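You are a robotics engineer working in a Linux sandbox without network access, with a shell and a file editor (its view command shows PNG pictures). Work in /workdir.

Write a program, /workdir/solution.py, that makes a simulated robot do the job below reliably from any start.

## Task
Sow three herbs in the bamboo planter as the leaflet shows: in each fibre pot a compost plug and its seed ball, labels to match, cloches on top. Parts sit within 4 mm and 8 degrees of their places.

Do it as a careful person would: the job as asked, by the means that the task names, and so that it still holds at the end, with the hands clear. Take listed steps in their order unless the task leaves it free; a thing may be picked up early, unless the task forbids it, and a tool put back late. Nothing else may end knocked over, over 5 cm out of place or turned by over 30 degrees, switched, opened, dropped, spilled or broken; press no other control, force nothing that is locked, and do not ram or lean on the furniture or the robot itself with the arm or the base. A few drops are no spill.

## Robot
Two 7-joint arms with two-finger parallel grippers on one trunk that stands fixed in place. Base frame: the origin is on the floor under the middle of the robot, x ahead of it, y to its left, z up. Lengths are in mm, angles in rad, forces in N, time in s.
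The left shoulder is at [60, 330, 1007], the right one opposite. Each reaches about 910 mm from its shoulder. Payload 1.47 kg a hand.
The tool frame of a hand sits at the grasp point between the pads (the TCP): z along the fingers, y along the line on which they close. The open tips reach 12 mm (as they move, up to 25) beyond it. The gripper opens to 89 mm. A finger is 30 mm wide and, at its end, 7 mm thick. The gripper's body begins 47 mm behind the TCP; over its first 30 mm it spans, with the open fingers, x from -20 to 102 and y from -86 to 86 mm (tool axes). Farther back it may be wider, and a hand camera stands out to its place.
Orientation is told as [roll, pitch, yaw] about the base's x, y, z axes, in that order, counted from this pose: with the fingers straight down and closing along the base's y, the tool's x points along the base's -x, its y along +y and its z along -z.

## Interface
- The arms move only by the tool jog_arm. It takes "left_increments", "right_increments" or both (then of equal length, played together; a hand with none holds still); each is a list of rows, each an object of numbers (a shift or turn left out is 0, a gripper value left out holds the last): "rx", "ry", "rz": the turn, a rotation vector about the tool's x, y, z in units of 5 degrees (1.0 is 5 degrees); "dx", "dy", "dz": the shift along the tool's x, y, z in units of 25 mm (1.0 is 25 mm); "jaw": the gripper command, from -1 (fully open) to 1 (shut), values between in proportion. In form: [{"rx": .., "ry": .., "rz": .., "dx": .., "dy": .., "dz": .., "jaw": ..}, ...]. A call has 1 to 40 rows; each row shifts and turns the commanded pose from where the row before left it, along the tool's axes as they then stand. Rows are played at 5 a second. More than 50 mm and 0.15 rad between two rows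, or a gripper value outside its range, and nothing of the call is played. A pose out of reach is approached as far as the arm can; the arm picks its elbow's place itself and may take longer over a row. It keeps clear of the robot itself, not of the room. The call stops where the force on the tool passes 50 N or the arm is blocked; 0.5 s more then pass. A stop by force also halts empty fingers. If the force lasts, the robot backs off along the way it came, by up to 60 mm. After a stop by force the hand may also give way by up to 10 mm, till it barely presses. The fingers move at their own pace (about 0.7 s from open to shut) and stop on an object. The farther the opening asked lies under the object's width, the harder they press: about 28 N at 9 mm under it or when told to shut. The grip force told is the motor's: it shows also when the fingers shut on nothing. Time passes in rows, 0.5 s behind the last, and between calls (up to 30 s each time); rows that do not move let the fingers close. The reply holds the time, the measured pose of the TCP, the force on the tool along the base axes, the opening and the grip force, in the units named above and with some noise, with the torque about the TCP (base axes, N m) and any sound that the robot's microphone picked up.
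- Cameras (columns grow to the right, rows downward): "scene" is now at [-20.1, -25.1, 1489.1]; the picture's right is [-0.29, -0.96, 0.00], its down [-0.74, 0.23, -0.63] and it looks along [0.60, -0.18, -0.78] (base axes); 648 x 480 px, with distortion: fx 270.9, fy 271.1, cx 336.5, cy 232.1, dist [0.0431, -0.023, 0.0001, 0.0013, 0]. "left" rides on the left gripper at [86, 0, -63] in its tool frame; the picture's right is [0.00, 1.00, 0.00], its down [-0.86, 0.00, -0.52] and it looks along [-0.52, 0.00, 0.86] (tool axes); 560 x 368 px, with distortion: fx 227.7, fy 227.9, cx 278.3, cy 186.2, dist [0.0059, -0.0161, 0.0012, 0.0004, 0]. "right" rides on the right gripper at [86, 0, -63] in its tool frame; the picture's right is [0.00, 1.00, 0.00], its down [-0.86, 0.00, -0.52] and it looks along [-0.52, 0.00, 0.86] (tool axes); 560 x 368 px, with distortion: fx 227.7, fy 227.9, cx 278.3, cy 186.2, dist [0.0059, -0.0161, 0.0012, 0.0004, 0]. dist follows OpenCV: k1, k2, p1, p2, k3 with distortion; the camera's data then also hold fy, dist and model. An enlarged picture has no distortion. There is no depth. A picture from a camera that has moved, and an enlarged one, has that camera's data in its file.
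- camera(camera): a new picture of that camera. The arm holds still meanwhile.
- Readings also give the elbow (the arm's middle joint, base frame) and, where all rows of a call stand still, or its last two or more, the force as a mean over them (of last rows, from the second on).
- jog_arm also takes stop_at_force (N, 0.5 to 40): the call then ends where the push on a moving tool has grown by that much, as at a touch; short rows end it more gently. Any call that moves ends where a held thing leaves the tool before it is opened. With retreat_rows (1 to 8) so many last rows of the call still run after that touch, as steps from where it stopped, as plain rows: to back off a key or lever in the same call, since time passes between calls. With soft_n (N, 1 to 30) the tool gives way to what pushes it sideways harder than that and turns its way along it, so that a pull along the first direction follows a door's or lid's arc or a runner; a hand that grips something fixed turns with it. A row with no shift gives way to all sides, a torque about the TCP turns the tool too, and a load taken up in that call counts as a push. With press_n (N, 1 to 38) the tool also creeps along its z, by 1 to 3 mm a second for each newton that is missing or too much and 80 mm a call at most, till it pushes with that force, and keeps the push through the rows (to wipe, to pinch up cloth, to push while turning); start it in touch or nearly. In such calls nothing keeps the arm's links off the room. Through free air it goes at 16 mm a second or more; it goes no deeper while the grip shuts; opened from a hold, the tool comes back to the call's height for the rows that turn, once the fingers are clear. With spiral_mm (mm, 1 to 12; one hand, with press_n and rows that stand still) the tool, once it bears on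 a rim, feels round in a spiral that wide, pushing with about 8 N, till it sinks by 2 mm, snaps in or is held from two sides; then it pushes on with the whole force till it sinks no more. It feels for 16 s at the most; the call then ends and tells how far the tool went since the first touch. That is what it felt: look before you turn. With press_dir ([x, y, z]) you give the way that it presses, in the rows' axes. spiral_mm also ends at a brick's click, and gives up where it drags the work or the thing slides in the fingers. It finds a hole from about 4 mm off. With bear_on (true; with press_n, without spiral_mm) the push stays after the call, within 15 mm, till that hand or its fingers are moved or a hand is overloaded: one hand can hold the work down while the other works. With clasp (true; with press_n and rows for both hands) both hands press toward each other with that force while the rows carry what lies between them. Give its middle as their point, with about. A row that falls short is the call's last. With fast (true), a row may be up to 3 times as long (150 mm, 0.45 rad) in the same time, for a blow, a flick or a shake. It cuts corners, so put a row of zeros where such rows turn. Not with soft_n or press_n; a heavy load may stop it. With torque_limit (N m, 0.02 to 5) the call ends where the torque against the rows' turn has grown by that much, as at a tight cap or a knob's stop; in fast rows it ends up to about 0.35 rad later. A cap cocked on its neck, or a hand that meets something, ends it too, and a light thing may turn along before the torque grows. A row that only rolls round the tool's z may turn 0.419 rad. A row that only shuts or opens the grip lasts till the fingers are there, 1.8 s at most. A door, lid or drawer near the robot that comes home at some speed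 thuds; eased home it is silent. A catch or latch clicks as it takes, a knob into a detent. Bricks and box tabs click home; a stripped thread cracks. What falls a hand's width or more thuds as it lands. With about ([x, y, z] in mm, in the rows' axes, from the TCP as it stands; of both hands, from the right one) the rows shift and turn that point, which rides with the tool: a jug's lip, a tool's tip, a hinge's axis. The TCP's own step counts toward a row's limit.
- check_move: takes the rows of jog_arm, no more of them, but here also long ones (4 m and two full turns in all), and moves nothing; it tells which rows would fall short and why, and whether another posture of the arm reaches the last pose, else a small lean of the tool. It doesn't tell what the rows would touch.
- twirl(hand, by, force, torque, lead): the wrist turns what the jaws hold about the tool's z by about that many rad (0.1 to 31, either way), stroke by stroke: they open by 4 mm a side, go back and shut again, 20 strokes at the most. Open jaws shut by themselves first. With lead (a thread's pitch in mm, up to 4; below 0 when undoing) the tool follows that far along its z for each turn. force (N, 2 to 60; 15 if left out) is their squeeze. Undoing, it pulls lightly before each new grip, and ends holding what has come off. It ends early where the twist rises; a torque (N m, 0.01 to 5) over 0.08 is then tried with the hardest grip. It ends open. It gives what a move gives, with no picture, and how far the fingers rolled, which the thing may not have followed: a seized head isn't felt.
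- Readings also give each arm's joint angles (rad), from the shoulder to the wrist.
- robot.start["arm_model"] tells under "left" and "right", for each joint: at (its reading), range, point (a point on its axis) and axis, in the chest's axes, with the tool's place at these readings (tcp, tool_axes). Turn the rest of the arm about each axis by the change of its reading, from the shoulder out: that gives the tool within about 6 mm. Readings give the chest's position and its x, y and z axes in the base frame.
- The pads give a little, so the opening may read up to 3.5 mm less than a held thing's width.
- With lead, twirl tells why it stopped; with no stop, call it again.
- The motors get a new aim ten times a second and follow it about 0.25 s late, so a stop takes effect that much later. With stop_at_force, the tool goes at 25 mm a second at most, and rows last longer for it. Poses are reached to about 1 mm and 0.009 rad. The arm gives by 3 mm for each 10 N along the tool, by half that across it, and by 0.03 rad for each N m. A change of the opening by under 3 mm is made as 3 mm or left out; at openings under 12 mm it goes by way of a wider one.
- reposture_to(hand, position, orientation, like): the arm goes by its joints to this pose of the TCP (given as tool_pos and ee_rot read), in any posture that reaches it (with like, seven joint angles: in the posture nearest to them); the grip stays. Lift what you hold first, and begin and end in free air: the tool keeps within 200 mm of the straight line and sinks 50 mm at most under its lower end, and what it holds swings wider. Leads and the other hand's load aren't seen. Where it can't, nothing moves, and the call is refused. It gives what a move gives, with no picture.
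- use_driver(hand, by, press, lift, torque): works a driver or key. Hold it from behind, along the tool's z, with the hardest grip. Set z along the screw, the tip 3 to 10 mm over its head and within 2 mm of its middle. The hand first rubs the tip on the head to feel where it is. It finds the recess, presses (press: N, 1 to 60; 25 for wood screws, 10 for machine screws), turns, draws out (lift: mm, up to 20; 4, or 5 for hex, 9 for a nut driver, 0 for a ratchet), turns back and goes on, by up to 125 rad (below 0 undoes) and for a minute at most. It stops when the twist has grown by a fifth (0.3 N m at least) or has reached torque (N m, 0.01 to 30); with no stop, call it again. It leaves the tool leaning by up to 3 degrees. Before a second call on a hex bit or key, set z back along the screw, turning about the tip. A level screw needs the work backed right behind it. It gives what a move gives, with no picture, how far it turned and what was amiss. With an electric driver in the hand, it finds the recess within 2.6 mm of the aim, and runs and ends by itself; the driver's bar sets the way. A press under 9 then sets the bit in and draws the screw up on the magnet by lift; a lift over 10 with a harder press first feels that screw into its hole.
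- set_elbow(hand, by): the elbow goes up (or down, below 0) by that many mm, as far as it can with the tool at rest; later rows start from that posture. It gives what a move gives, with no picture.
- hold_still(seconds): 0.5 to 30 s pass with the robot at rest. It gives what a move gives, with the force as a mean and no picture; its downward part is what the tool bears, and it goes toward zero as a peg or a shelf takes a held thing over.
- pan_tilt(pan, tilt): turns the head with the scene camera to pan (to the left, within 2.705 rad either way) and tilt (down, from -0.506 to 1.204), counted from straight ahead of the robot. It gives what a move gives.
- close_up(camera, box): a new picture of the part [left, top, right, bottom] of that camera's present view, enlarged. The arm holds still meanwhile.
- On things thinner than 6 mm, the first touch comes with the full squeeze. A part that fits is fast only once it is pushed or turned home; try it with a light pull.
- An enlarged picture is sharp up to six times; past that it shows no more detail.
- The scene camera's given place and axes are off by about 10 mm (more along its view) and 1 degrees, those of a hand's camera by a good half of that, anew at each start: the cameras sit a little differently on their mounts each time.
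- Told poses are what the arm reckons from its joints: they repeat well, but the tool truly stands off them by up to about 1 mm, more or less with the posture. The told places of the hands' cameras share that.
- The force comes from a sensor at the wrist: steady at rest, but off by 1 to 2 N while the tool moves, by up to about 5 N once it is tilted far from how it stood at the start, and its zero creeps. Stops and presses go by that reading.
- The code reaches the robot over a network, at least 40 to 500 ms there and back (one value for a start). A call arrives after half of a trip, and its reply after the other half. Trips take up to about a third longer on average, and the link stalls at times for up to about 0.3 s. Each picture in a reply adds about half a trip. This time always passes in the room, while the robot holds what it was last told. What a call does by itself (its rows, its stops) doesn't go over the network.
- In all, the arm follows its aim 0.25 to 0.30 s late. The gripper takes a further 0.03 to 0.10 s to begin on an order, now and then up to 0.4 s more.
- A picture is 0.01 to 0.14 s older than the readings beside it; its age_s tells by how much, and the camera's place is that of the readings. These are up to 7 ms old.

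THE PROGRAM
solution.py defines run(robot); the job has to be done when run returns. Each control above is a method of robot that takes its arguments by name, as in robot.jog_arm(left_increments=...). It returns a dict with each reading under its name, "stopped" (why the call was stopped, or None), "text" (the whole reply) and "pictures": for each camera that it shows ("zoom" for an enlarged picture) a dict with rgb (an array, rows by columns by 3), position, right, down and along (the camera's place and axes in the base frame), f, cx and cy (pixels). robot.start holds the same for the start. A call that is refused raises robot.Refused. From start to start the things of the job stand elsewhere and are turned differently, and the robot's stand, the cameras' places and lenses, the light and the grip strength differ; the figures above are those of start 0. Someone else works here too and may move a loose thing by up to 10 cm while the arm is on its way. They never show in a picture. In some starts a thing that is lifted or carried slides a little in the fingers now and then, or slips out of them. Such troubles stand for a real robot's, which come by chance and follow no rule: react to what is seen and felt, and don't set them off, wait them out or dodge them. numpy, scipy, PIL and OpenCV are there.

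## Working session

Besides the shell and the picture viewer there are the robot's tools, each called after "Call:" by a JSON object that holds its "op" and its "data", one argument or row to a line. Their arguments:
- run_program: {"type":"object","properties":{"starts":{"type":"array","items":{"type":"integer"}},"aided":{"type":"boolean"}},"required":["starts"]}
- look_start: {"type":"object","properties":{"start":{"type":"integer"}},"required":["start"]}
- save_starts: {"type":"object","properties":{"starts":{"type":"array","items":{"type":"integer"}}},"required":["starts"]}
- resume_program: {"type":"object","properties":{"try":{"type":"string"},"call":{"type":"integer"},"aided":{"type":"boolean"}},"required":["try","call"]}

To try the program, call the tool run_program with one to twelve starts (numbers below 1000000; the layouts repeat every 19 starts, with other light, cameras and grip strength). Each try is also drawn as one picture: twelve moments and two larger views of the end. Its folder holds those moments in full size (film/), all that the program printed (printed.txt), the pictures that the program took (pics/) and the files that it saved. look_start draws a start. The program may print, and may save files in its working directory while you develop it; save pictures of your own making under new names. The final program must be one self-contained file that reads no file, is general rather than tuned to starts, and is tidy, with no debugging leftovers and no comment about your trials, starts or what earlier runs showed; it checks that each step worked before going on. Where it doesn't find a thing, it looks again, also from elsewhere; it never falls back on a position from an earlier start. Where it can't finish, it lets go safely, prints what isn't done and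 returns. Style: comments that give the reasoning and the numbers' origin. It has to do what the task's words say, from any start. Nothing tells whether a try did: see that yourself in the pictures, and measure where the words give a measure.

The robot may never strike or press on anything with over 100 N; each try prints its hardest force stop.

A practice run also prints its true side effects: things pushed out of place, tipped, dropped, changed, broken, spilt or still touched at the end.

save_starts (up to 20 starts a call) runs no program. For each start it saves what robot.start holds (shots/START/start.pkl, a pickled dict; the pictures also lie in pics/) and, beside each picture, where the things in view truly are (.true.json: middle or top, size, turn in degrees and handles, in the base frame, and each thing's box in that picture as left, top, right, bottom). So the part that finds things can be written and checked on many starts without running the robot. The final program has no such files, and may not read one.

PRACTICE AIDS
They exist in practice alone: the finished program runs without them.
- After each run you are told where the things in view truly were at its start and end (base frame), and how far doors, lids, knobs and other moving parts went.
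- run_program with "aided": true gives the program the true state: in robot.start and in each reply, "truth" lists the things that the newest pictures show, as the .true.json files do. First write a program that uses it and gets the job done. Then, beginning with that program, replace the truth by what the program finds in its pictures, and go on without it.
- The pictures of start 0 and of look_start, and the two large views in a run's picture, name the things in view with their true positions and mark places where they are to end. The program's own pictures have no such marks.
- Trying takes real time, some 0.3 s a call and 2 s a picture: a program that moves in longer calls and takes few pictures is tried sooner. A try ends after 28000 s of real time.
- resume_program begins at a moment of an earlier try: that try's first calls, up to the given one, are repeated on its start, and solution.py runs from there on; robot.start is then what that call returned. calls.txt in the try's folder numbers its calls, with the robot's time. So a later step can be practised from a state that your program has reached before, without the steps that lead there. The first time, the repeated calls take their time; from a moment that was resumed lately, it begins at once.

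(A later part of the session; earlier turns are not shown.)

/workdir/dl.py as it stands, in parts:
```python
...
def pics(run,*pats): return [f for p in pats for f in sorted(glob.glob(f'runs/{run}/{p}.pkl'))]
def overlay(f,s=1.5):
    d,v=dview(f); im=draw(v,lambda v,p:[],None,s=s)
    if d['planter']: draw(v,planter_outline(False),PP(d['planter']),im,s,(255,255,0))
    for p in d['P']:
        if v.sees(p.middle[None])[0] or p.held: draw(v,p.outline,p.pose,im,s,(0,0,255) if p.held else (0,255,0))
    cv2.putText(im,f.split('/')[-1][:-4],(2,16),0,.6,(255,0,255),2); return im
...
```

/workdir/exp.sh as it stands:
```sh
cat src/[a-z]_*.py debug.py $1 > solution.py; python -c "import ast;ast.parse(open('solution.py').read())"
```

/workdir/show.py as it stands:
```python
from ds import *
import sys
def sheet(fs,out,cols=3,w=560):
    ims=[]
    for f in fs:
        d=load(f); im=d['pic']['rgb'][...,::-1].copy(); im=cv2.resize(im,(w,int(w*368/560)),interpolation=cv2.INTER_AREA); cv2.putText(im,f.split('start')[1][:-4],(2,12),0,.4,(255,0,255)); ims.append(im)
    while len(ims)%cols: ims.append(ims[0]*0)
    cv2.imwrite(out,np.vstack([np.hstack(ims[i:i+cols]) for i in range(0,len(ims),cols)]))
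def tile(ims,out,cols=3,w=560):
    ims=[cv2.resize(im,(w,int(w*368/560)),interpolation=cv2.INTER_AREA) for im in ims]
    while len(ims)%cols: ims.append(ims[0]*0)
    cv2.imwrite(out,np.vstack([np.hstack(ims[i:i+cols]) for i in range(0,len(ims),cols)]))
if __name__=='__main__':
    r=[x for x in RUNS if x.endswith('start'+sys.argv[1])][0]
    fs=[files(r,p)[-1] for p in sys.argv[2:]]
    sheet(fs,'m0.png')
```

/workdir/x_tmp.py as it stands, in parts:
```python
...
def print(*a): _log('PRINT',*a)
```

Call:
{"op": "run_program", "data": {
  "starts": [63,64,65,66,67,68,69,70,71,72,73,74]
}}

```text
start 63: the program ran to its end; ended at 517 s after 275 calls; force stops 0; side effects: none; picture: runs/043_start63/film.png
truly, at the start (base frame, mm): bamboo planter middle [642.0, -233.0, 757.0], turned -33.0 degrees; fibre pot middle [408.0, -159.0, 769.0], turned -52.0 degrees; compost plug middle [311.0, -74.0, 761.0], turned -54.0 degrees; red seed ball middle [523.0, -292.0, 761.0], turned -43.0 degrees; red basil label middle [611.0, -388.0, 794.0], turned -47.0 degrees; clear cloche middle [761.0, -519.0, 780.0], turned -35.0 degrees; fibre pot middle [469.0, -92.0, 769.0], turned -43.0 degrees; compost plug middle [375.0, -39.0, 761.0], turned -60.0 degrees; yellow seed ball middle [450.0, -224.0, 761.0], turned -43.0 degrees; yellow dill label middle [644.0, -425.0, 794.0], turned -47.0 degrees; clear cloche middle [900.0, -318.0, 780.0], turned -34.0 degrees; fibre pot middle [526.0, -19.0, 769.0], turned -56.0 degrees; compost plug middle [444.0, 28.0, 761.0], turned -14.0 degrees; blue seed ball middle [486.0, -258.0, 761.0], turned -43.0 degrees; blue parsley label middle [577.0, -351.0, 794.0], turned -47.0 degrees; clear cloche middle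 [893.0, -490.0, 780.0], turned -41.0 degrees
truly, at the end (base frame, mm): bamboo planter middle [642.0, -233.0, 757.0], turned -33.0 degrees; fibre pot middle [636.0, -241.0, 777.0], turned -51.0 degrees; compost plug middle [562.0, -193.0, 772.0], turned -53.0 degrees; red seed ball middle [562.0, -194.0, 791.0], turned 2.0 degrees; red basil label middle [593.0, -146.0, 794.0], turned -33.0 degrees; clear cloche middle [636.0, -241.0, 814.0], turned -34.0 degrees; fibre pot middle [711.0, -291.0, 777.0], turned -74.0 degrees; compost plug middle [636.0, -242.0, 772.0], turned -61.0 degrees; yellow seed ball middle [636.0, -243.0, 791.0], turned -43.0 degrees; yellow dill label middle [667.0, -193.0, 794.0], turned -33.0 degrees; clear cloche middle [563.0, -195.0, 814.0], turned -46.0 degrees; fibre pot middle [563.0, -194.0, 777.0], turned -55.0 degrees; compost plug middle [712.0, -290.0, 772.0], turned -16.0 degrees; blue seed ball middle [710.0, -289.0, 791.0], turned -73.0 degrees; blue parsley label middle [740.0, -243.0, 794.0], turned -33.0 degrees; clear cloche middle [709.0, -289.0, 814.0], turned -59.0 degrees

start 64: the program ran to its end; ended at 566 s after 311 calls; force stops 0; side effects: none; picture: runs/043_start64/film.png
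truly, at the start (base frame, mm): bamboo planter middle [644.0, -226.0, 757.0], turned -54.0 degrees; fibre pot middle [411.0, -162.0, 769.0], turned -41.0 degrees; compost plug middle [332.0, -113.0, 761.0], turned -20.0 degrees; red seed ball middle [539.0, -293.0, 761.0], turned -43.0 degrees; red basil label middle [605.0, -399.0, 794.0], turned -46.0 degrees; clear cloche middle [742.0, -472.0, 780.0], turned -35.0 degrees; fibre pot middle [481.0, -109.0, 769.0], turned -42.0 degrees; compost plug middle [381.0, -53.0, 761.0], turned -30.0 degrees; yellow seed ball middle [466.0, -225.0, 761.0], turned -43.0 degrees; yellow dill label middle [640.0, -434.0, 794.0], turned -46.0 degrees; clear cloche middle [827.0, -337.0, 780.0], turned -58.0 degrees; fibre pot middle [604.0, 24.0, 769.0], turned -69.0 degrees; compost plug middle [452.0, 44.0, 761.0], turned -31.0 degrees; blue seed ball middle [503.0, -259.0, 761.0], turned -43.0 degrees; blue parsley label middle [570.0, -363.0, 794.0], turned -46.0 degrees; clear cloche middle [863.0, -513.0, 780.0], turned -23.0 degrees
truly, at the end (base frame, mm): bamboo planter middle [644.0, -226.0, 757.0], turned -54.0 degrees; fibre pot middle [635.0, -233.0, 777.0], turned -42.0 degrees; compost plug middle [635.0, -233.0, 772.0], turned -16.0 degrees; red seed ball middle [583.0, -163.0, 791.0], turned -73.0 degrees; red basil label middle [630.0, -127.0, 794.0], turned -54.0 degrees; clear cloche middle [634.0, -231.0, 814.0], turned -49.0 degrees; fibre pot middle [686.0, -304.0, 777.0], turned -45.0 degrees; compost plug middle [688.0, -304.0, 772.0], turned -30.0 degrees; yellow seed ball middle [635.0, -233.0, 791.0], turned -43.0 degrees; yellow dill label middle [682.0, -198.0, 794.0], turned -54.0 degrees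; clear cloche middle [583.0, -162.0, 814.0], turned -118.0 degrees; fibre pot middle [583.0, -162.0, 777.0], turned -69.0 degrees; compost plug middle [583.0, -162.0, 772.0], turned -31.0 degrees; blue seed ball middle [688.0, -305.0, 791.0], turned -43.0 degrees; blue parsley label middle [734.0, -270.0, 794.0], turned -54.0 degrees; clear cloche middle [686.0, -305.0, 814.0], turned -52.0 degrees
Station 3: the fibre pot is not where it was.
Station 2: the yellow label slipped out of the fingers.

start 65: the program ran to its end; ended at 462 s after 270 calls; force stops 0; side effects: none; picture: runs/043_start65/film.png
truly, at the start (base frame, mm): bamboo planter middle [659.0, -216.0, 757.0], turned -43.0 degrees; fibre pot middle [388.0, -172.0, 769.0], turned -46.0 degrees; compost plug middle [347.0, -93.0, 761.0], turned -31.0 degrees; red seed ball middle [552.0, -273.0, 761.0], turned -42.0 degrees; red basil label middle [654.0, -378.0, 794.0], turned -42.0 degrees; clear cloche middle [751.0, -473.0, 780.0], turned -46.0 degrees; fibre pot middle [492.0, -104.0, 769.0], turned -38.0 degrees; compost plug middle [401.0, -52.0, 761.0], turned -40.0 degrees; yellow seed ball middle [478.0, -207.0, 761.0], turned -42.0 degrees; yellow dill label middle [691.0, -411.0, 794.0], turned -42.0 degrees; clear cloche middle [883.0, -345.0, 780.0], turned -69.0 degrees; fibre pot middle [539.0, -25.0, 769.0], turned -60.0 degrees; compost plug middle [466.0, 55.0, 761.0], turned -60.0 degrees; blue seed ball middle [515.0, -240.0, 761.0], turned -42.0 degrees; blue parsley label middle [617.0, -344.0, 794.0], turned -42.0 degrees; clear cloche middle [849.0, -520.0, 780.0], turned -31.0 degrees
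truly, at the end (base frame, mm): bamboo planter middle [659.0, -216.0, 757.0], turned -43.0 degrees; fibre pot middle [587.0, -164.0, 777.0], turned -46.0 degrees; compost plug middle [652.0, -225.0, 772.0], turned -28.0 degrees; red seed ball middle [587.0, -163.0, 791.0], turned -72.0 degrees; red basil label middle [627.0, -122.0, 794.0], turned -43.0 degrees; clear cloche middle [651.0, -224.0, 814.0], turned -46.0 degrees; fibre pot middle [715.0, -284.0, 777.0], turned -23.0 degrees; compost plug middle [715.0, -284.0, 772.0], turned -89.0 degrees; yellow seed ball middle [652.0, -225.0, 791.0], turned -42.0 degrees; yellow dill label middle [690.0, -183.0, 794.0], turned -43.0 degrees; clear cloche middle [587.0, -163.0, 814.0], turned -99.0 degrees; fibre pot middle [651.0, -224.0, 777.0], turned -60.0 degrees; compost plug middle [588.0, -164.0, 772.0], turned -60.0 degrees; blue seed ball middle [715.0, -283.0, 791.0], turned -87.0 degrees; blue parsley label middle [754.0, -244.0, 794.0], turned -43.0 degrees; clear cloche middle [715.0, -284.0, 814.0], turned -61.0 degrees

start 66: the program ran to its end; ended at 461 s after 265 calls; force stops 0; side effects: none; picture: runs/043_start66/film.png
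truly, at the start (base frame, mm): bamboo planter middle [664.0, -217.0, 757.0], turned -67.0 degrees; fibre pot middle [385.0, -145.0, 769.0], turned -38.0 degrees; compost plug middle [327.0, -76.0, 761.0], turned -36.0 degrees; red seed ball middle [525.0, -286.0, 761.0], turned -47.0 degrees; red basil label middle [604.0, -395.0, 794.0], turned -45.0 degrees; clear cloche middle [733.0, -472.0, 780.0], turned -45.0 degrees; fibre pot middle [498.0, -103.0, 769.0], turned -45.0 degrees; compost plug middle [382.0, -27.0, 761.0], turned -54.0 degrees; yellow seed ball middle [457.0, -213.0, 761.0], turned -47.0 degrees; yellow dill label middle [639.0, -430.0, 794.0], turned -45.0 degrees; clear cloche middle [829.0, -396.0, 780.0], turned -47.0 degrees; fibre pot middle [605.0, 23.0, 769.0], turned -51.0 degrees; compost plug middle [432.0, 36.0, 761.0], turned -54.0 degrees; blue seed ball middle [491.0, -249.0, 761.0], turned -47.0 degrees; blue parsley label middle [569.0, -359.0, 794.0], turned -45.0 degrees; clear cloche middle [817.0, -536.0, 780.0], turned -37.0 degrees
truly, at the end (base frame, mm): bamboo planter middle [664.0, -217.0, 757.0], turned -67.0 degrees; fibre pot middle [619.0, -142.0, 777.0], turned -39.0 degrees; compost plug middle [619.0, -141.0, 772.0], turned -38.0 degrees; red seed ball middle [620.0, -142.0, 791.0], turned -17.0 degrees; red basil label middle [670.0, -119.0, 794.0], turned -67.0 degrees; clear cloche middle [653.0, -221.0, 814.0], turned -46.0 degrees; fibre pot middle [689.0, -303.0, 777.0], turned -45.0 degrees; compost plug middle [689.0, -304.0, 772.0], turned -22.0 degrees; yellow seed ball middle [655.0, -221.0, 791.0], turned -47.0 degrees; yellow dill label middle [706.0, -198.0, 794.0], turned -67.0 degrees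; clear cloche middle [619.0, -140.0, 814.0], turned -77.0 degrees; fibre pot middle [654.0, -221.0, 777.0], turned -50.0 degrees; compost plug middle [654.0, -221.0, 772.0], turned -51.0 degrees; blue seed ball middle [690.0, -303.0, 791.0], turned -47.0 degrees; blue parsley label middle [742.0, -280.0, 794.0], turned -66.0 degrees; clear cloche middle [688.0, -302.0, 814.0], turned -67.0 degrees

start 67: the program ran to its end; ended at 526 s after 287 calls; force stops 0; side effects: none; picture: runs/043_start67/film.png
truly, at the start (base frame, mm): bamboo planter middle [670.0, -227.0, 757.0], turned -50.0 degrees; fibre pot middle [415.0, -174.0, 769.0], turned -55.0 degrees; compost plug middle [300.0, -90.0, 761.0], turned -59.0 degrees; red seed ball middle [547.0, -307.0, 761.0], turned -44.0 degrees; red basil label middle [637.0, -409.0, 794.0], turned -53.0 degrees; clear cloche middle [759.0, -525.0, 780.0], turned -56.0 degrees; fibre pot middle [489.0, -102.0, 769.0], turned -54.0 degrees; compost plug middle [372.0, -40.0, 761.0], turned -29.0 degrees; yellow seed ball middle [475.0, -237.0, 761.0], turned -44.0 degrees; yellow dill label middle [667.0, -449.0, 794.0], turned -53.0 degrees; clear cloche middle [848.0, -341.0, 780.0], turned -53.0 degrees; fibre pot middle [556.0, -9.0, 769.0], turned -28.0 degrees; compost plug middle [461.0, 73.0, 761.0], turned -20.0 degrees; blue seed ball middle [511.0, -272.0, 761.0], turned -44.0 degrees; blue parsley label middle [607.0, -369.0, 794.0], turned -53.0 degrees; clear cloche middle [872.0, -472.0, 780.0], turned -40.0 degrees
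truly, at the end (base frame, mm): bamboo planter middle [670.0, -227.0, 757.0], turned -50.0 degrees; fibre pot middle [604.0, -167.0, 777.0], turned -56.0 degrees; compost plug middle [605.0, -169.0, 772.0], turned -60.0 degrees; red seed ball middle [606.0, -168.0, 791.0], turned -14.0 degrees; red basil label middle [648.0, -131.0, 794.0], turned -49.0 degrees; clear cloche middle [662.0, -234.0, 814.0], turned -56.0 degrees; fibre pot middle [720.0, -302.0, 777.0], turned -54.0 degrees; compost plug middle [720.0, -303.0, 772.0], turned -32.0 degrees; yellow seed ball middle [663.0, -234.0, 791.0], turned -44.0 degrees; yellow dill label middle [707.0, -196.0, 794.0], turned -50.0 degrees; clear cloche middle [605.0, -168.0, 814.0], turned -83.0 degrees; fibre pot middle [663.0, -234.0, 777.0], turned -29.0 degrees; compost plug middle [663.0, -235.0, 772.0], turned -22.0 degrees; blue seed ball middle [720.0, -302.0, 791.0], turned -44.0 degrees; blue parsley label middle [763.0, -265.0, 794.0], turned -49.0 degrees; clear cloche middle [719.0, -302.0, 814.0], turned -70.0 degrees

start 68: the program ran to its end; ended at 561 s after 293 calls; force stops 0; side effects: none; picture: runs/043_start68/film.png
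truly, at the start (base frame, mm): bamboo planter middle [650.0, -212.0, 757.0], turned -49.0 degrees; fibre pot middle [417.0, -152.0, 769.0], turned -44.0 degrees; compost plug middle [360.0, 12.0, 761.0], turned -50.0 degrees; red seed ball middle [550.0, -283.0, 761.0], turned -49.0 degrees; red basil label middle [614.0, -384.0, 794.0], turned -45.0 degrees; clear cloche middle [742.0, -451.0, 780.0], turned -40.0 degrees; fibre pot middle [482.0, -105.0, 769.0], turned -45.0 degrees; compost plug middle [384.0, -65.0, 761.0], turned -51.0 degrees; yellow seed ball middle [484.0, -207.0, 761.0], turned -49.0 degrees; yellow dill label middle [649.0, -419.0, 794.0], turned -45.0 degrees; clear cloche middle [833.0, -375.0, 780.0], turned -32.0 degrees; fibre pot middle [543.0, -30.0, 769.0], turned -50.0 degrees; compost plug middle [451.0, 71.0, 761.0], turned -30.0 degrees; blue seed ball middle [517.0, -245.0, 761.0], turned -49.0 degrees; blue parsley label middle [578.0, -349.0, 794.0], turned -45.0 degrees; clear cloche middle [887.0, -526.0, 780.0], turned -57.0 degrees
truly, at the end (base frame, mm): bamboo planter middle [650.0, -212.0, 757.0], turned -49.0 degrees; fibre pot middle [642.0, -220.0, 777.0], turned -44.0 degrees; compost plug middle [586.0, -153.0, 772.0], turned -51.0 degrees; red seed ball middle [584.0, -153.0, 791.0], turned -64.0 degrees; red basil label middle [627.0, -116.0, 794.0], turned -49.0 degrees; clear cloche middle [641.0, -218.0, 814.0], turned -39.0 degrees; fibre pot middle [700.0, -287.0, 777.0], turned -90.0 degrees; compost plug middle [699.0, -287.0, 772.0], turned -53.0 degrees; yellow seed ball middle [643.0, -219.0, 791.0], turned -49.0 degrees; yellow dill label middle [685.0, -182.0, 795.0], turned -49.0 degrees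; clear cloche middle [584.0, -151.0, 814.0], turned -47.0 degrees; fibre pot middle [584.0, -153.0, 777.0], turned -51.0 degrees; compost plug middle [643.0, -220.0, 772.0], turned -30.0 degrees; blue seed ball middle [699.0, -287.0, 791.0], turned -64.0 degrees; blue parsley label middle [742.0, -250.0, 794.0], turned -49.0 degrees; clear cloche middle [701.0, -285.0, 814.0], turned -87.0 degrees
Station 2: the fibre pot is not where it was.

start 69: the program ran to its end; ended at 514 s after 275 calls; force stops 0; side effects: none; picture: runs/043_start69/film.png
truly, at the start (base frame, mm): bamboo planter middle [644.0, -249.0, 757.0], turned -41.0 degrees; fibre pot middle [400.0, -137.0, 769.0], turned -49.0 degrees; compost plug middle [295.0, -88.0, 761.0], turned -31.0 degrees; red seed ball middle [525.0, -323.0, 761.0], turned -48.0 degrees; red basil label middle [632.0, -412.0, 794.0], turned -34.0 degrees; clear cloche middle [739.0, -503.0, 780.0], turned -41.0 degrees; fibre pot middle [482.0, -105.0, 769.0], turned -45.0 degrees; compost plug middle [360.0, -45.0, 761.0], turned -33.0 degrees; yellow seed ball middle [459.0, -248.0, 761.0], turned -48.0 degrees; yellow dill label middle [674.0, -440.0, 794.0], turned -34.0 degrees; clear cloche middle [831.0, -384.0, 780.0], turned -44.0 degrees; fibre pot middle [621.0, -14.0, 769.0], turned -32.0 degrees; compost plug middle [457.0, 19.0, 761.0], turned -32.0 degrees; blue seed ball middle [492.0, -285.0, 761.0], turned -48.0 degrees; blue parsley label middle [590.0, -385.0, 794.0], turned -34.0 degrees; clear cloche middle [836.0, -546.0, 780.0], turned -49.0 degrees
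truly, at the end (base frame, mm): bamboo planter middle [644.0, -249.0, 757.0], turned -41.0 degrees; fibre pot middle [570.0, -200.0, 777.0], turned -50.0 degrees; compost plug middle [570.0, -201.0, 772.0], turned -28.0 degrees; red seed ball middle [570.0, -201.0, 791.0], turned -79.0 degrees; red basil label middle [609.0, -156.0, 794.0], turned -41.0 degrees; clear cloche middle [636.0, -258.0, 814.0], turned -41.0 degrees; fibre pot middle [705.0, -314.0, 777.0], turned -60.0 degrees; compost plug middle [637.0, -257.0, 772.0], turned -30.0 degrees; yellow seed ball middle [637.0, -257.0, 791.0], turned -49.0 degrees; yellow dill label middle [673.0, -214.0, 794.0], turned -41.0 degrees; clear cloche middle [570.0, -200.0, 814.0], turned -59.0 degrees; fibre pot middle [636.0, -257.0, 777.0], turned -16.0 degrees; compost plug middle [704.0, -315.0, 772.0], turned -29.0 degrees; blue seed ball middle [704.0, -316.0, 791.0], turned -49.0 degrees; blue parsley label middle [741.0, -272.0, 794.0], turned -41.0 degrees; clear cloche middle [702.0, -315.0, 814.0], turned -64.0 degrees

start 70: the program ran to its end; ended at 546 s after 275 calls; force stops 0; side effects: none; picture: runs/043_start70/film.png
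truly, at the start (base frame, mm): bamboo planter middle [691.0, -211.0, 757.0], turned -46.0 degrees; fibre pot middle [396.0, -176.0, 769.0], turned -44.0 degrees; compost plug middle [342.0, -106.0, 761.0], turned -73.0 degrees; red seed ball middle [553.0, -280.0, 761.0], turned -45.0 degrees; red basil label middle [653.0, -349.0, 794.0], turned -29.0 degrees; clear cloche middle [734.0, -482.0, 780.0], turned -36.0 degrees; fibre pot middle [476.0, -104.0, 769.0], turned -55.0 degrees; compost plug middle [392.0, -48.0, 761.0], turned -49.0 degrees; yellow seed ball middle [482.0, -210.0, 761.0], turned -45.0 degrees; yellow dill label middle [697.0, -373.0, 794.0], turned -29.0 degrees; clear cloche middle [813.0, -389.0, 780.0], turned -62.0 degrees; fibre pot middle [539.0, -27.0, 769.0], turned -69.0 degrees; compost plug middle [415.0, 36.0, 761.0], turned -33.0 degrees; blue seed ball middle [518.0, -245.0, 761.0], turned -45.0 degrees; blue parsley label middle [609.0, -325.0, 794.0], turned -29.0 degrees; clear cloche middle [908.0, -480.0, 780.0], turned -59.0 degrees
truly, at the end (base frame, mm): bamboo planter middle [691.0, -211.0, 757.0], turned -46.0 degrees; fibre pot middle [622.0, -155.0, 777.0], turned -44.0 degrees; compost plug middle [684.0, -220.0, 772.0], turned -71.0 degrees; red seed ball middle [622.0, -156.0, 791.0], turned -14.0 degrees; red basil label middle [662.0, -116.0, 794.0], turned -46.0 degrees; clear cloche middle [683.0, -219.0, 814.0], turned -36.0 degrees; fibre pot middle [745.0, -282.0, 777.0], turned -55.0 degrees; compost plug middle [743.0, -283.0, 772.0], turned -52.0 degrees; yellow seed ball middle [685.0, -218.0, 791.0], turned -44.0 degrees; yellow dill label middle [723.0, -180.0, 794.0], turned -46.0 degrees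; clear cloche middle [623.0, -155.0, 814.0], turned -77.0 degrees; fibre pot middle [682.0, -221.0, 777.0], turned -69.0 degrees; compost plug middle [622.0, -156.0, 772.0], turned -27.0 degrees; blue seed ball middle [743.0, -283.0, 791.0], turned -29.0 degrees; blue parsley label middle [786.0, -243.0, 794.0], turned -46.0 degrees; clear cloche middle [743.0, -282.0, 814.0], turned -89.0 degrees

start 71: the program ran to its end; ended at 563 s after 268 calls; force stops 0; side effects: none; picture: runs/043_start71/film.png
truly, at the start (base frame, mm): bamboo planter middle [674.0, -219.0, 757.0], turned -29.0 degrees; fibre pot middle [417.0, -172.0, 769.0], turned -26.0 degrees; compost plug middle [321.0, -36.0, 761.0], turned -45.0 degrees; red seed ball middle [542.0, -309.0, 761.0], turned -39.0 degrees; red basil label middle [651.0, -395.0, 794.0], turned -42.0 degrees; clear cloche middle [748.0, -528.0, 780.0], turned -47.0 degrees; fibre pot middle [475.0, -86.0, 769.0], turned -42.0 degrees; compost plug middle [398.0, -57.0, 761.0], turned -59.0 degrees; yellow seed ball middle [464.0, -246.0, 761.0], turned -39.0 degrees; yellow dill label middle [688.0, -428.0, 794.0], turned -42.0 degrees; clear cloche middle [876.0, -348.0, 780.0], turned -37.0 degrees; fibre pot middle [580.0, -15.0, 769.0], turned -23.0 degrees; compost plug middle [440.0, 43.0, 761.0], turned -62.0 degrees; blue seed ball middle [503.0, -278.0, 761.0], turned -39.0 degrees; blue parsley label middle [614.0, -361.0, 794.0], turned -42.0 degrees; clear cloche middle [889.0, -485.0, 780.0], turned -30.0 degrees
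truly, at the end (base frame, mm): bamboo planter middle [674.0, -219.0, 757.0], turned -29.0 degrees; fibre pot middle [592.0, -186.0, 777.0], turned -26.0 degrees; compost plug middle [592.0, -185.0, 772.0], turned -46.0 degrees; red seed ball middle [593.0, -186.0, 791.0], turned -69.0 degrees; red basil label middle [620.0, -136.0, 794.0], turned -29.0 degrees; clear cloche middle [669.0, -228.0, 814.0], turned -48.0 degrees; fibre pot middle [669.0, -229.0, 777.0], turned -43.0 degrees; compost plug middle [747.0, -272.0, 772.0], turned -59.0 degrees; yellow seed ball middle [669.0, -229.0, 791.0], turned -39.0 degrees; yellow dill label middle [698.0, -178.0, 794.0], turned -29.0 degrees; clear cloche middle [591.0, -185.0, 814.0], turned -38.0 degrees; fibre pot middle [746.0, -272.0, 777.0], turned -22.0 degrees; compost plug middle [668.0, -229.0, 772.0], turned -63.0 degrees; blue seed ball middle [746.0, -273.0, 791.0], turned -38.0 degrees; blue parsley label middle [774.0, -221.0, 794.0], turned -29.0 degrees; clear cloche middle [745.0, -272.0, 814.0], turned -45.0 degrees

start 72: the program ran to its end; ended at 760 s after 405 calls; force stops 0; side effects: sow cloche on the floor; picture: runs/043_start72/film.png
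truly, at the start (base frame, mm): bamboo planter middle [666.0, -225.0, 757.0], turned -50.0 degrees; fibre pot middle [402.0, -151.0, 769.0], turned -19.0 degrees; compost plug middle [323.0, -93.0, 761.0], turned -37.0 degrees; red seed ball middle [532.0, -315.0, 761.0], turned -42.0 degrees; red basil label middle [647.0, -368.0, 794.0], turned -47.0 degrees; clear cloche middle [760.0, -516.0, 780.0], turned -30.0 degrees; fibre pot middle [485.0, -105.0, 769.0], turned -43.0 degrees; compost plug middle [398.0, -39.0, 761.0], turned -51.0 degrees; yellow seed ball middle [458.0, -249.0, 761.0], turned -42.0 degrees; yellow dill label middle [681.0, -405.0, 794.0], turned -47.0 degrees; clear cloche middle [847.0, -342.0, 780.0], turned -54.0 degrees; fibre pot middle [536.0, -9.0, 769.0], turned -54.0 degrees; compost plug middle [504.0, 77.0, 761.0], turned -22.0 degrees; blue seed ball middle [495.0, -282.0, 761.0], turned -42.0 degrees; blue parsley label middle [613.0, -332.0, 794.0], turned -47.0 degrees; clear cloche middle [908.0, -457.0, 780.0], turned -56.0 degrees
truly, at the end (base frame, mm): bamboo planter middle [666.0, -225.0, 757.0], turned -50.0 degrees; fibre pot middle [599.0, -165.0, 777.0], turned -19.0 degrees; compost plug middle [601.0, -165.0, 772.0], turned -35.0 degrees; red seed ball middle [601.0, -165.0, 791.0], turned -42.0 degrees; red basil label middle [644.0, -129.0, 794.0], turned -49.0 degrees; clear cloche middle [708.0, -463.0, 32.0], turned -58.0 degrees; fibre pot middle [714.0, -299.0, 777.0], turned -74.0 degrees; compost plug middle [714.0, -299.0, 772.0], turned -58.0 degrees; yellow seed ball middle [658.0, -231.0, 791.0], turned -42.0 degrees; yellow dill label middle [700.0, -194.0, 794.0], turned -49.0 degrees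; clear cloche middle [600.0, -164.0, 814.0], turned -83.0 degrees; fibre pot middle [657.0, -232.0, 777.0], turned -55.0 degrees; compost plug middle [658.0, -232.0, 772.0], turned -24.0 degrees; blue seed ball middle [715.0, -299.0, 791.0], turned -42.0 degrees; blue parsley label middle [758.0, -262.0, 794.0], turned -49.0 degrees; clear cloche middle [658.0, -232.0, 814.0], turned -86.0 degrees
Station 2: the yellow label slipped out of the fingers.
Station 2: the cloche slipped out of the fingers.
The hand finds no cloche that it can get at.
The hand finds no cloche that it can get at.
Not done: the cloche at station 3.

start 73: the program ran to its end; ended at 500 s after 270 calls; force stops 0; side effects: none; picture: runs/043_start73/film.png
truly, at the start (base frame, mm): bamboo planter middle [649.0, -228.0, 757.0], turned -57.0 degrees; fibre pot middle [388.0, -159.0, 769.0], turned -48.0 degrees; compost plug middle [335.0, -97.0, 761.0], turned -51.0 degrees; red seed ball middle [543.0, -303.0, 761.0], turned -38.0 degrees; red basil label middle [638.0, -406.0, 794.0], turned -43.0 degrees; clear cloche middle [756.0, -507.0, 780.0], turned -54.0 degrees; fibre pot middle [482.0, -105.0, 769.0], turned -45.0 degrees; compost plug middle [418.0, -71.0, 761.0], turned -45.0 degrees; yellow seed ball middle [464.0, -241.0, 761.0], turned -38.0 degrees; yellow dill label middle [674.0, -440.0, 794.0], turned -43.0 degrees; clear cloche middle [792.0, -381.0, 780.0], turned -57.0 degrees; fibre pot middle [522.0, -14.0, 769.0], turned -43.0 degrees; compost plug middle [479.0, 56.0, 761.0], turned -32.0 degrees; blue seed ball middle [504.0, -272.0, 761.0], turned -38.0 degrees; blue parsley label middle [601.0, -373.0, 794.0], turned -43.0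 degrees; clear cloche middle [857.0, -557.0, 780.0], turned -29.0 degrees
truly, at the end (base frame, mm): bamboo planter middle [649.0, -229.0, 757.0], turned -57.0 degrees; fibre pot middle [592.0, -160.0, 777.0], turned -47.0 degrees; compost plug middle [592.0, -160.0, 772.0], turned -48.0 degrees; red seed ball middle [592.0, -160.0, 791.0], turned -23.0 degrees; red basil label middle [640.0, -131.0, 794.0], turned -57.0 degrees; clear cloche middle [640.0, -235.0, 814.0], turned -84.0 degrees; fibre pot middle [688.0, -309.0, 777.0], turned -45.0 degrees; compost plug middle [689.0, -309.0, 772.0], turned -46.0 degrees; yellow seed ball middle [640.0, -234.0, 791.0], turned -38.0 degrees; yellow dill label middle [688.0, -204.0, 794.0], turned -57.0 degrees; clear cloche middle [592.0, -161.0, 814.0], turned -87.0 degrees; fibre pot middle [639.0, -234.0, 777.0], turned -44.0 degrees; compost plug middle [639.0, -235.0, 772.0], turned -33.0 degrees; blue seed ball middle [689.0, -308.0, 791.0], turned -38.0 degrees; blue parsley label middle [735.0, -278.0, 794.0], turned -57.0 degrees; clear cloche middle [688.0, -309.0, 814.0], turned -59.0 degrees

start 74: the program ran to its end; ended at 557 s after 274 calls; force stops 0; side effects: none; picture: runs/043_start74/film.png
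truly, at the start (base frame, mm): bamboo planter middle [684.0, -216.0, 757.0], turned -50.0 degrees; fibre pot middle [366.0, -121.0, 769.0], turned -41.0 degrees; compost plug middle [329.0, -39.0, 761.0], turned -54.0 degrees; red seed ball middle [548.0, -289.0, 761.0], turned -46.0 degrees; red basil label middle [668.0, -376.0, 794.0], turned -42.0 degrees; clear cloche middle [751.0, -529.0, 780.0], turned -42.0 degrees; fibre pot middle [489.0, -99.0, 769.0], turned -39.0 degrees; compost plug middle [413.0, -60.0, 761.0], turned -52.0 degrees; yellow seed ball middle [479.0, -217.0, 761.0], turned -46.0 degrees; yellow dill label middle [706.0, -409.0, 794.0], turned -42.0 degrees; clear cloche middle [864.0, -355.0, 780.0], turned -53.0 degrees; fibre pot middle [567.0, -45.0, 769.0], turned -44.0 degrees; compost plug middle [482.0, 53.0, 761.0], turned -43.0 degrees; blue seed ball middle [514.0, -253.0, 761.0], turned -46.0 degrees; blue parsley label middle [631.0, -342.0, 794.0], turned -42.0 degrees; clear cloche middle [907.0, -473.0, 780.0], turned -57.0 degrees
truly, at the end (base frame, mm): bamboo planter middle [684.0, -216.0, 757.0], turned -50.0 degrees; fibre pot middle [619.0, -155.0, 777.0], turned -11.0 degrees; compost plug middle [619.0, -155.0, 772.0], turned -56.0 degrees; red seed ball middle [620.0, -154.0, 791.0], turned -30.0 degrees; red basil label middle [664.0, -117.0, 794.0], turned -50.0 degrees; clear cloche middle [675.0, -223.0, 814.0], turned -58.0 degrees; fibre pot middle [676.0, -223.0, 777.0], turned -39.0 degrees; compost plug middle [733.0, -291.0, 772.0], turned -54.0 degrees; yellow seed ball middle [675.0, -223.0, 791.0], turned -46.0 degrees; yellow dill label middle [719.0, -187.0, 794.0], turned -50.0 degrees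; clear cloche middle [619.0, -155.0, 814.0], turned -83.0 degrees; fibre pot middle [733.0, -290.0, 777.0], turned -59.0 degrees; compost plug middle [676.0, -223.0, 772.0], turned -42.0 degrees; blue seed ball middle [731.0, -291.0, 791.0], turned -46.0 degrees; blue parsley label middle [776.0, -254.0, 794.0], turned -50.0 degrees; clear cloche middle [731.0, -290.0, 814.0], turned -87.0 degrees
```

```bash
cd /workdir && python sm.py 043
```

```text
start63 n 15 pot:1.9/0 plug:1.2/1 ball:1.7/0 label:1.5/3 cloche:1.3/1 centre 0 notdone 0
start64 n 15 pot:0.6/0 plug:1.4/1 ball:0.4/0 label:1.8/3 cloche:1.6/0 centre 0 notdone 0
      22:3: fibre pot is not where it was. | 31:Pot [523 -78 739] 0 | 205:2: yellow label slipped out of fingers. | 215:Label [ 642 -432  747] 4
start65 n 15 pot:0.5/0 plug:1.0/1 ball:1.6/0 label:1.5/2 cloche:0.6/1 centre 0 notdone 0
start66 n 15 pot:1.4/0 plug:0.8/1 ball:0.8/0 label:1.8/3 cloche:1.8/3 centre 0 notdone 0
start67 n 15 pot:1.0/0 plug:1.1/1 ball:1.0/0 label:1.6/3 cloche:1.4/0 centre 1 notdone 0
start68 n 15 pot:1.7/0 plug:0.9/1 ball:1.4/0 label:1.6/2 cloche:1.6/1 centre 1 notdone 0
      39:2: fibre pot is not where it was. | 48:Pot [524  39  739] 0
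start69 n 15 pot:1.1/0 plug:1.2/1 ball:0.8/0 label:1.8/3 cloche:1.1/1 centre 0 notdone 0
start70 n 15 pot:0.9/0 plug:1.1/1 ball:1.6/0 label:1.4/3 cloche:0.9/1 centre 1 notdone 0
start71 n 15 pot:0.7/0 plug:1.0/1 ball:1.3/0 label:1.7/3 cloche:1.5/2 centre 0 notdone 0
start72 n 15 pot:1.1/0 plug:1.0/1 ball:1.0/0 label:0.4/2 cloche:0.8/1 centre 0 notdone 1
      190:2: yellow label slipped out of fingers. | 199:Label [ 682 -402  747] 7 | 266:2: cloche slipped out of fingers. | 371:The hand finds no cloche that it can get at.
start73 n 15 pot:0.9/0 plug:1.8/1 ball:2.2/0 label:1.1/2 cloche:1.0/0 centre 0 notdone 0
start74 n 15 pot:2.1/0 plug:1.1/1 ball:1.9/0 label:1.6/3 cloche:1.1/1 centre 0 notdone 0
```

```bash
cd /workdir && F='s/q \[[^]]*\]//;s/the commanded pose.*"\]//'; sed -n "/^\[25[6-9] /p;/^\[26[0-8] /p" runs/043_start72/log.txt | sed -e "$F" | cut -c1-260; python - <<'E'
from dl import *
fs=pics('043_start72','*')
i=[k for k,f in enumerate(fs) if 'search' in f and k>60][0]
print([f[-20:] for f in fs[i-3:i+2]]); tile([overlay(f,1.2) for f in fs[i-1:i+1]],'m0.png',2,660)
E
```

```text
[256 462s]   jaws 44.0 43.6 0.1
[257 466s]   move [ 766.5 -519.9  904. ] 135 15.0 top 914 {'pace': 40.0} err [-0.1  0.2 -0.3] [-0.  -0.  -0.1]  F [-0.3, 0.2, -0.7] 43.6 0.0 
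[258 469s]   move [ 766.5 -519.9  864. ] 135 15.0 top 864 {'pace': 10.0, 'touch': 8.0} err [-0.5  0.  -0.4] [-0. -0. -0.]  F [-0.1, 0.2, -0.7] 43.6 0.1 
[259 469s]   fit 67 cloche m 0.94 seen 0.89 d [-2.71 -2.05  0.04] tilt 0.0 
[260 470s]   move [ 763.2 -519.2  864.1] 135 15.0 top 864 {'pace': 10.0, 'touch': 8.0} err [ 0.2 -0.1  0.2] [-0. -0. -0.]  F [-0.2, 0.3, -0.3] 43.6 0.2 
[261 470s]   fit 68 cloche m 0.94 seen 0.91 d [ 0.35 -0.04  0.04] tilt 0.0 
[262 473s]   move [ 763.4 -519.5  833.1] 135 15.0 top 833 {'pace': 6.0, 'touch': 4.0} err [-0.4 -0.2 -0.4] [-0. -0. -0.]  F [-0.2, 0.4, -0.6] 43.6 0.1 
[263 475s]   jaws 10.0 17.6 20.2
[264 476s]   move [ 763.1 -519.6  867. ] 135 15.0 top 867 {'pace': 12.0} err [ 0.4 -0.2  0. ] [0. 0. 0.]  F [-0.1, 0.2, -0.9] 17.6 20.5 
[265 479s]    reply ['heard: thud', 'stopped in row 8 (right hand): the held thing left the tool; the commanded pose is now the measured one'] [726.1, -417.7, 915.7] [-0.1, 0.5, -0.7] 9.7
[266 480s] PRINT Station 2: the cloche slipped out of the fingers.
[268 482s]   jaws 40.0 39.6 0.0
['/067_Cloche_take.pkl', '/068_Cloche_take.pkl', '043_start72/069_.pkl', 'art72/070_search.pkl', 'art72/071_search.pkl']
```

View /workdir/m0.png

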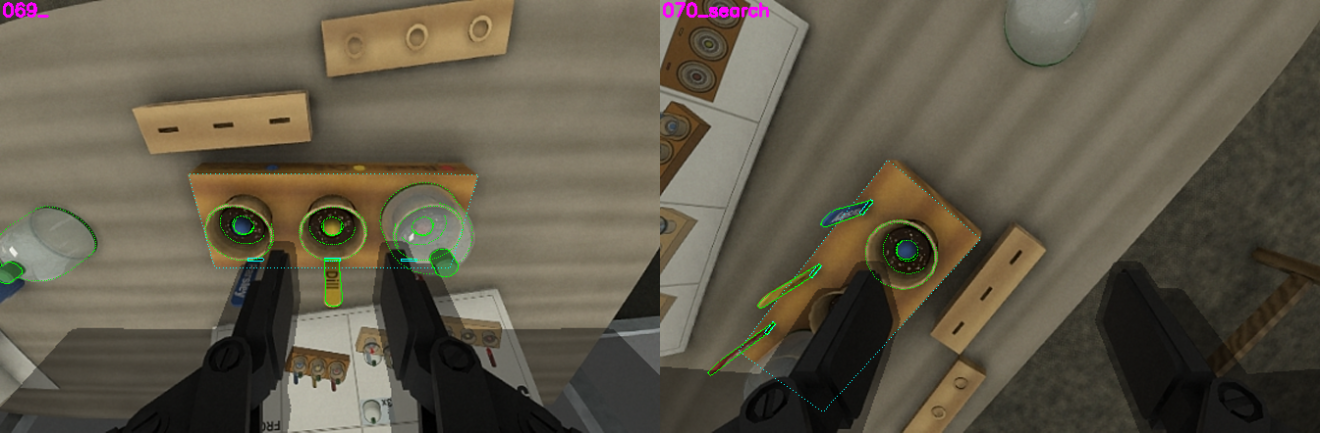

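```bash
cd /workdir && cat mkstate.py sab.sh; F='s/q \[[^]]*\]//;s/the commanded pose.*"\]//'; grep -B6 "cloche slipped" runs/037_start31/log.txt | sed -e "$F" | cut -c1-200; ls runs/037_start31/*Cloche_take*
```

```text
"mkstate.py RUN PIC: a restore(robot) function that rebuilds the Sower as it was at that picture"
import sys,glob,pickle,base64
f=glob.glob(f'runs/{sys.argv[1]}/{sys.argv[2].zfill(3)}_*.pkl')[0]
d=pickle.load(open(f,'rb')); d.pop('pic'); d.pop('truth')
first=pickle.load(open(sorted(glob.glob(f'runs/{sys.argv[1]}/*_take.pkl'))[0],'rb'))
d['first']=first['parts']
print(f'''
import base64 as _b64
_D=_pickle.loads(_b64.b64decode({base64.b64encode(pickle.dumps(d))!r}))
def restore(robot):
    rep=dict(robot.r.hold_still(seconds=0.5)); rep['pictures']=robot.r.camera(camera='right')['pictures']; robot.start=rep
    w=Sower(robot); P=lambda t:None if t is None else Pose(*t)
    w.arm.mount,w.arm.gains=P(_D['mount']),_D['gains']; w.table=Table(P(_D['planter'])); w.table.leaflet=P(_D['leaflet'])
    w.table.parts=[globals()[k](c and globals()[c],P(p)) for k,c,p,*_ in _D['first']]; w.table.note_layout(); w.table.parts=[]
    for k,c,p,st,sunk,held in _D['parts']:
        q=globals()[k](c and globals()[c],P(p)); q.station,q.sunk,q.held=st,sunk,held; w.table.parts.append(q)
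        if held: w.arm.load,w.arm.grip,w.arm.source=q,P(_D['grip']),w.arm.stance
    return w
''')
# sab.sh RUN PIC "params"
(python mkstate.py $1 $2; echo "$3"; cat x_sab.py) > x_tmp.py; sh exp.sh x_tmp.py
[208 355s]   move [ 831.8 -384.8  865.3] 150 25.0 top 865 {} err [ 1.   0.8 -0.2] [-0.1  0.2  0. ]  F [-0.4, -1.0, -0.2] 44.1 0.0 
[209 355s]   fit 60 cloche m 0.97 seen 0.86 d [0.12 0.14 0.06] tilt 0.0 
[210 358s]   move [ 832.  -384.8  834.3] 150 25.0 top 834 {'pace': 6.0, 'touch': 4.0} err [0.5 0.8 0.4] [ 0.4 -0.   0.1]  F [-0.7, -0.4, -0.1] 44.1 0.1 
[211 359s]   jaws 10.0 17.5 18.9
[212 361s]   move [ 832.6 -384.   868.9] 150 24.8 top 869 {'pace': 12.0} err [0.2 0.  0.5] [-0.1 -0.   0. ]  F [-0.4, -0.5, -0.2] 17.5 18.6 
[213 362s]    reply ['heard: thud', 'stopped in row 5 (right hand): the held thing left the tool; the commanded pose is now the measured one'] [833.3, -384.0, 976.3] [-0.7, -0.6, 0.2] 9.9
[214 364s] PRINT Station 1: the cloche slipped out of the fingers.
runs/037_start31/059_Cloche_take.pkl
runs/037_start31/060_Cloche_take.pkl
```

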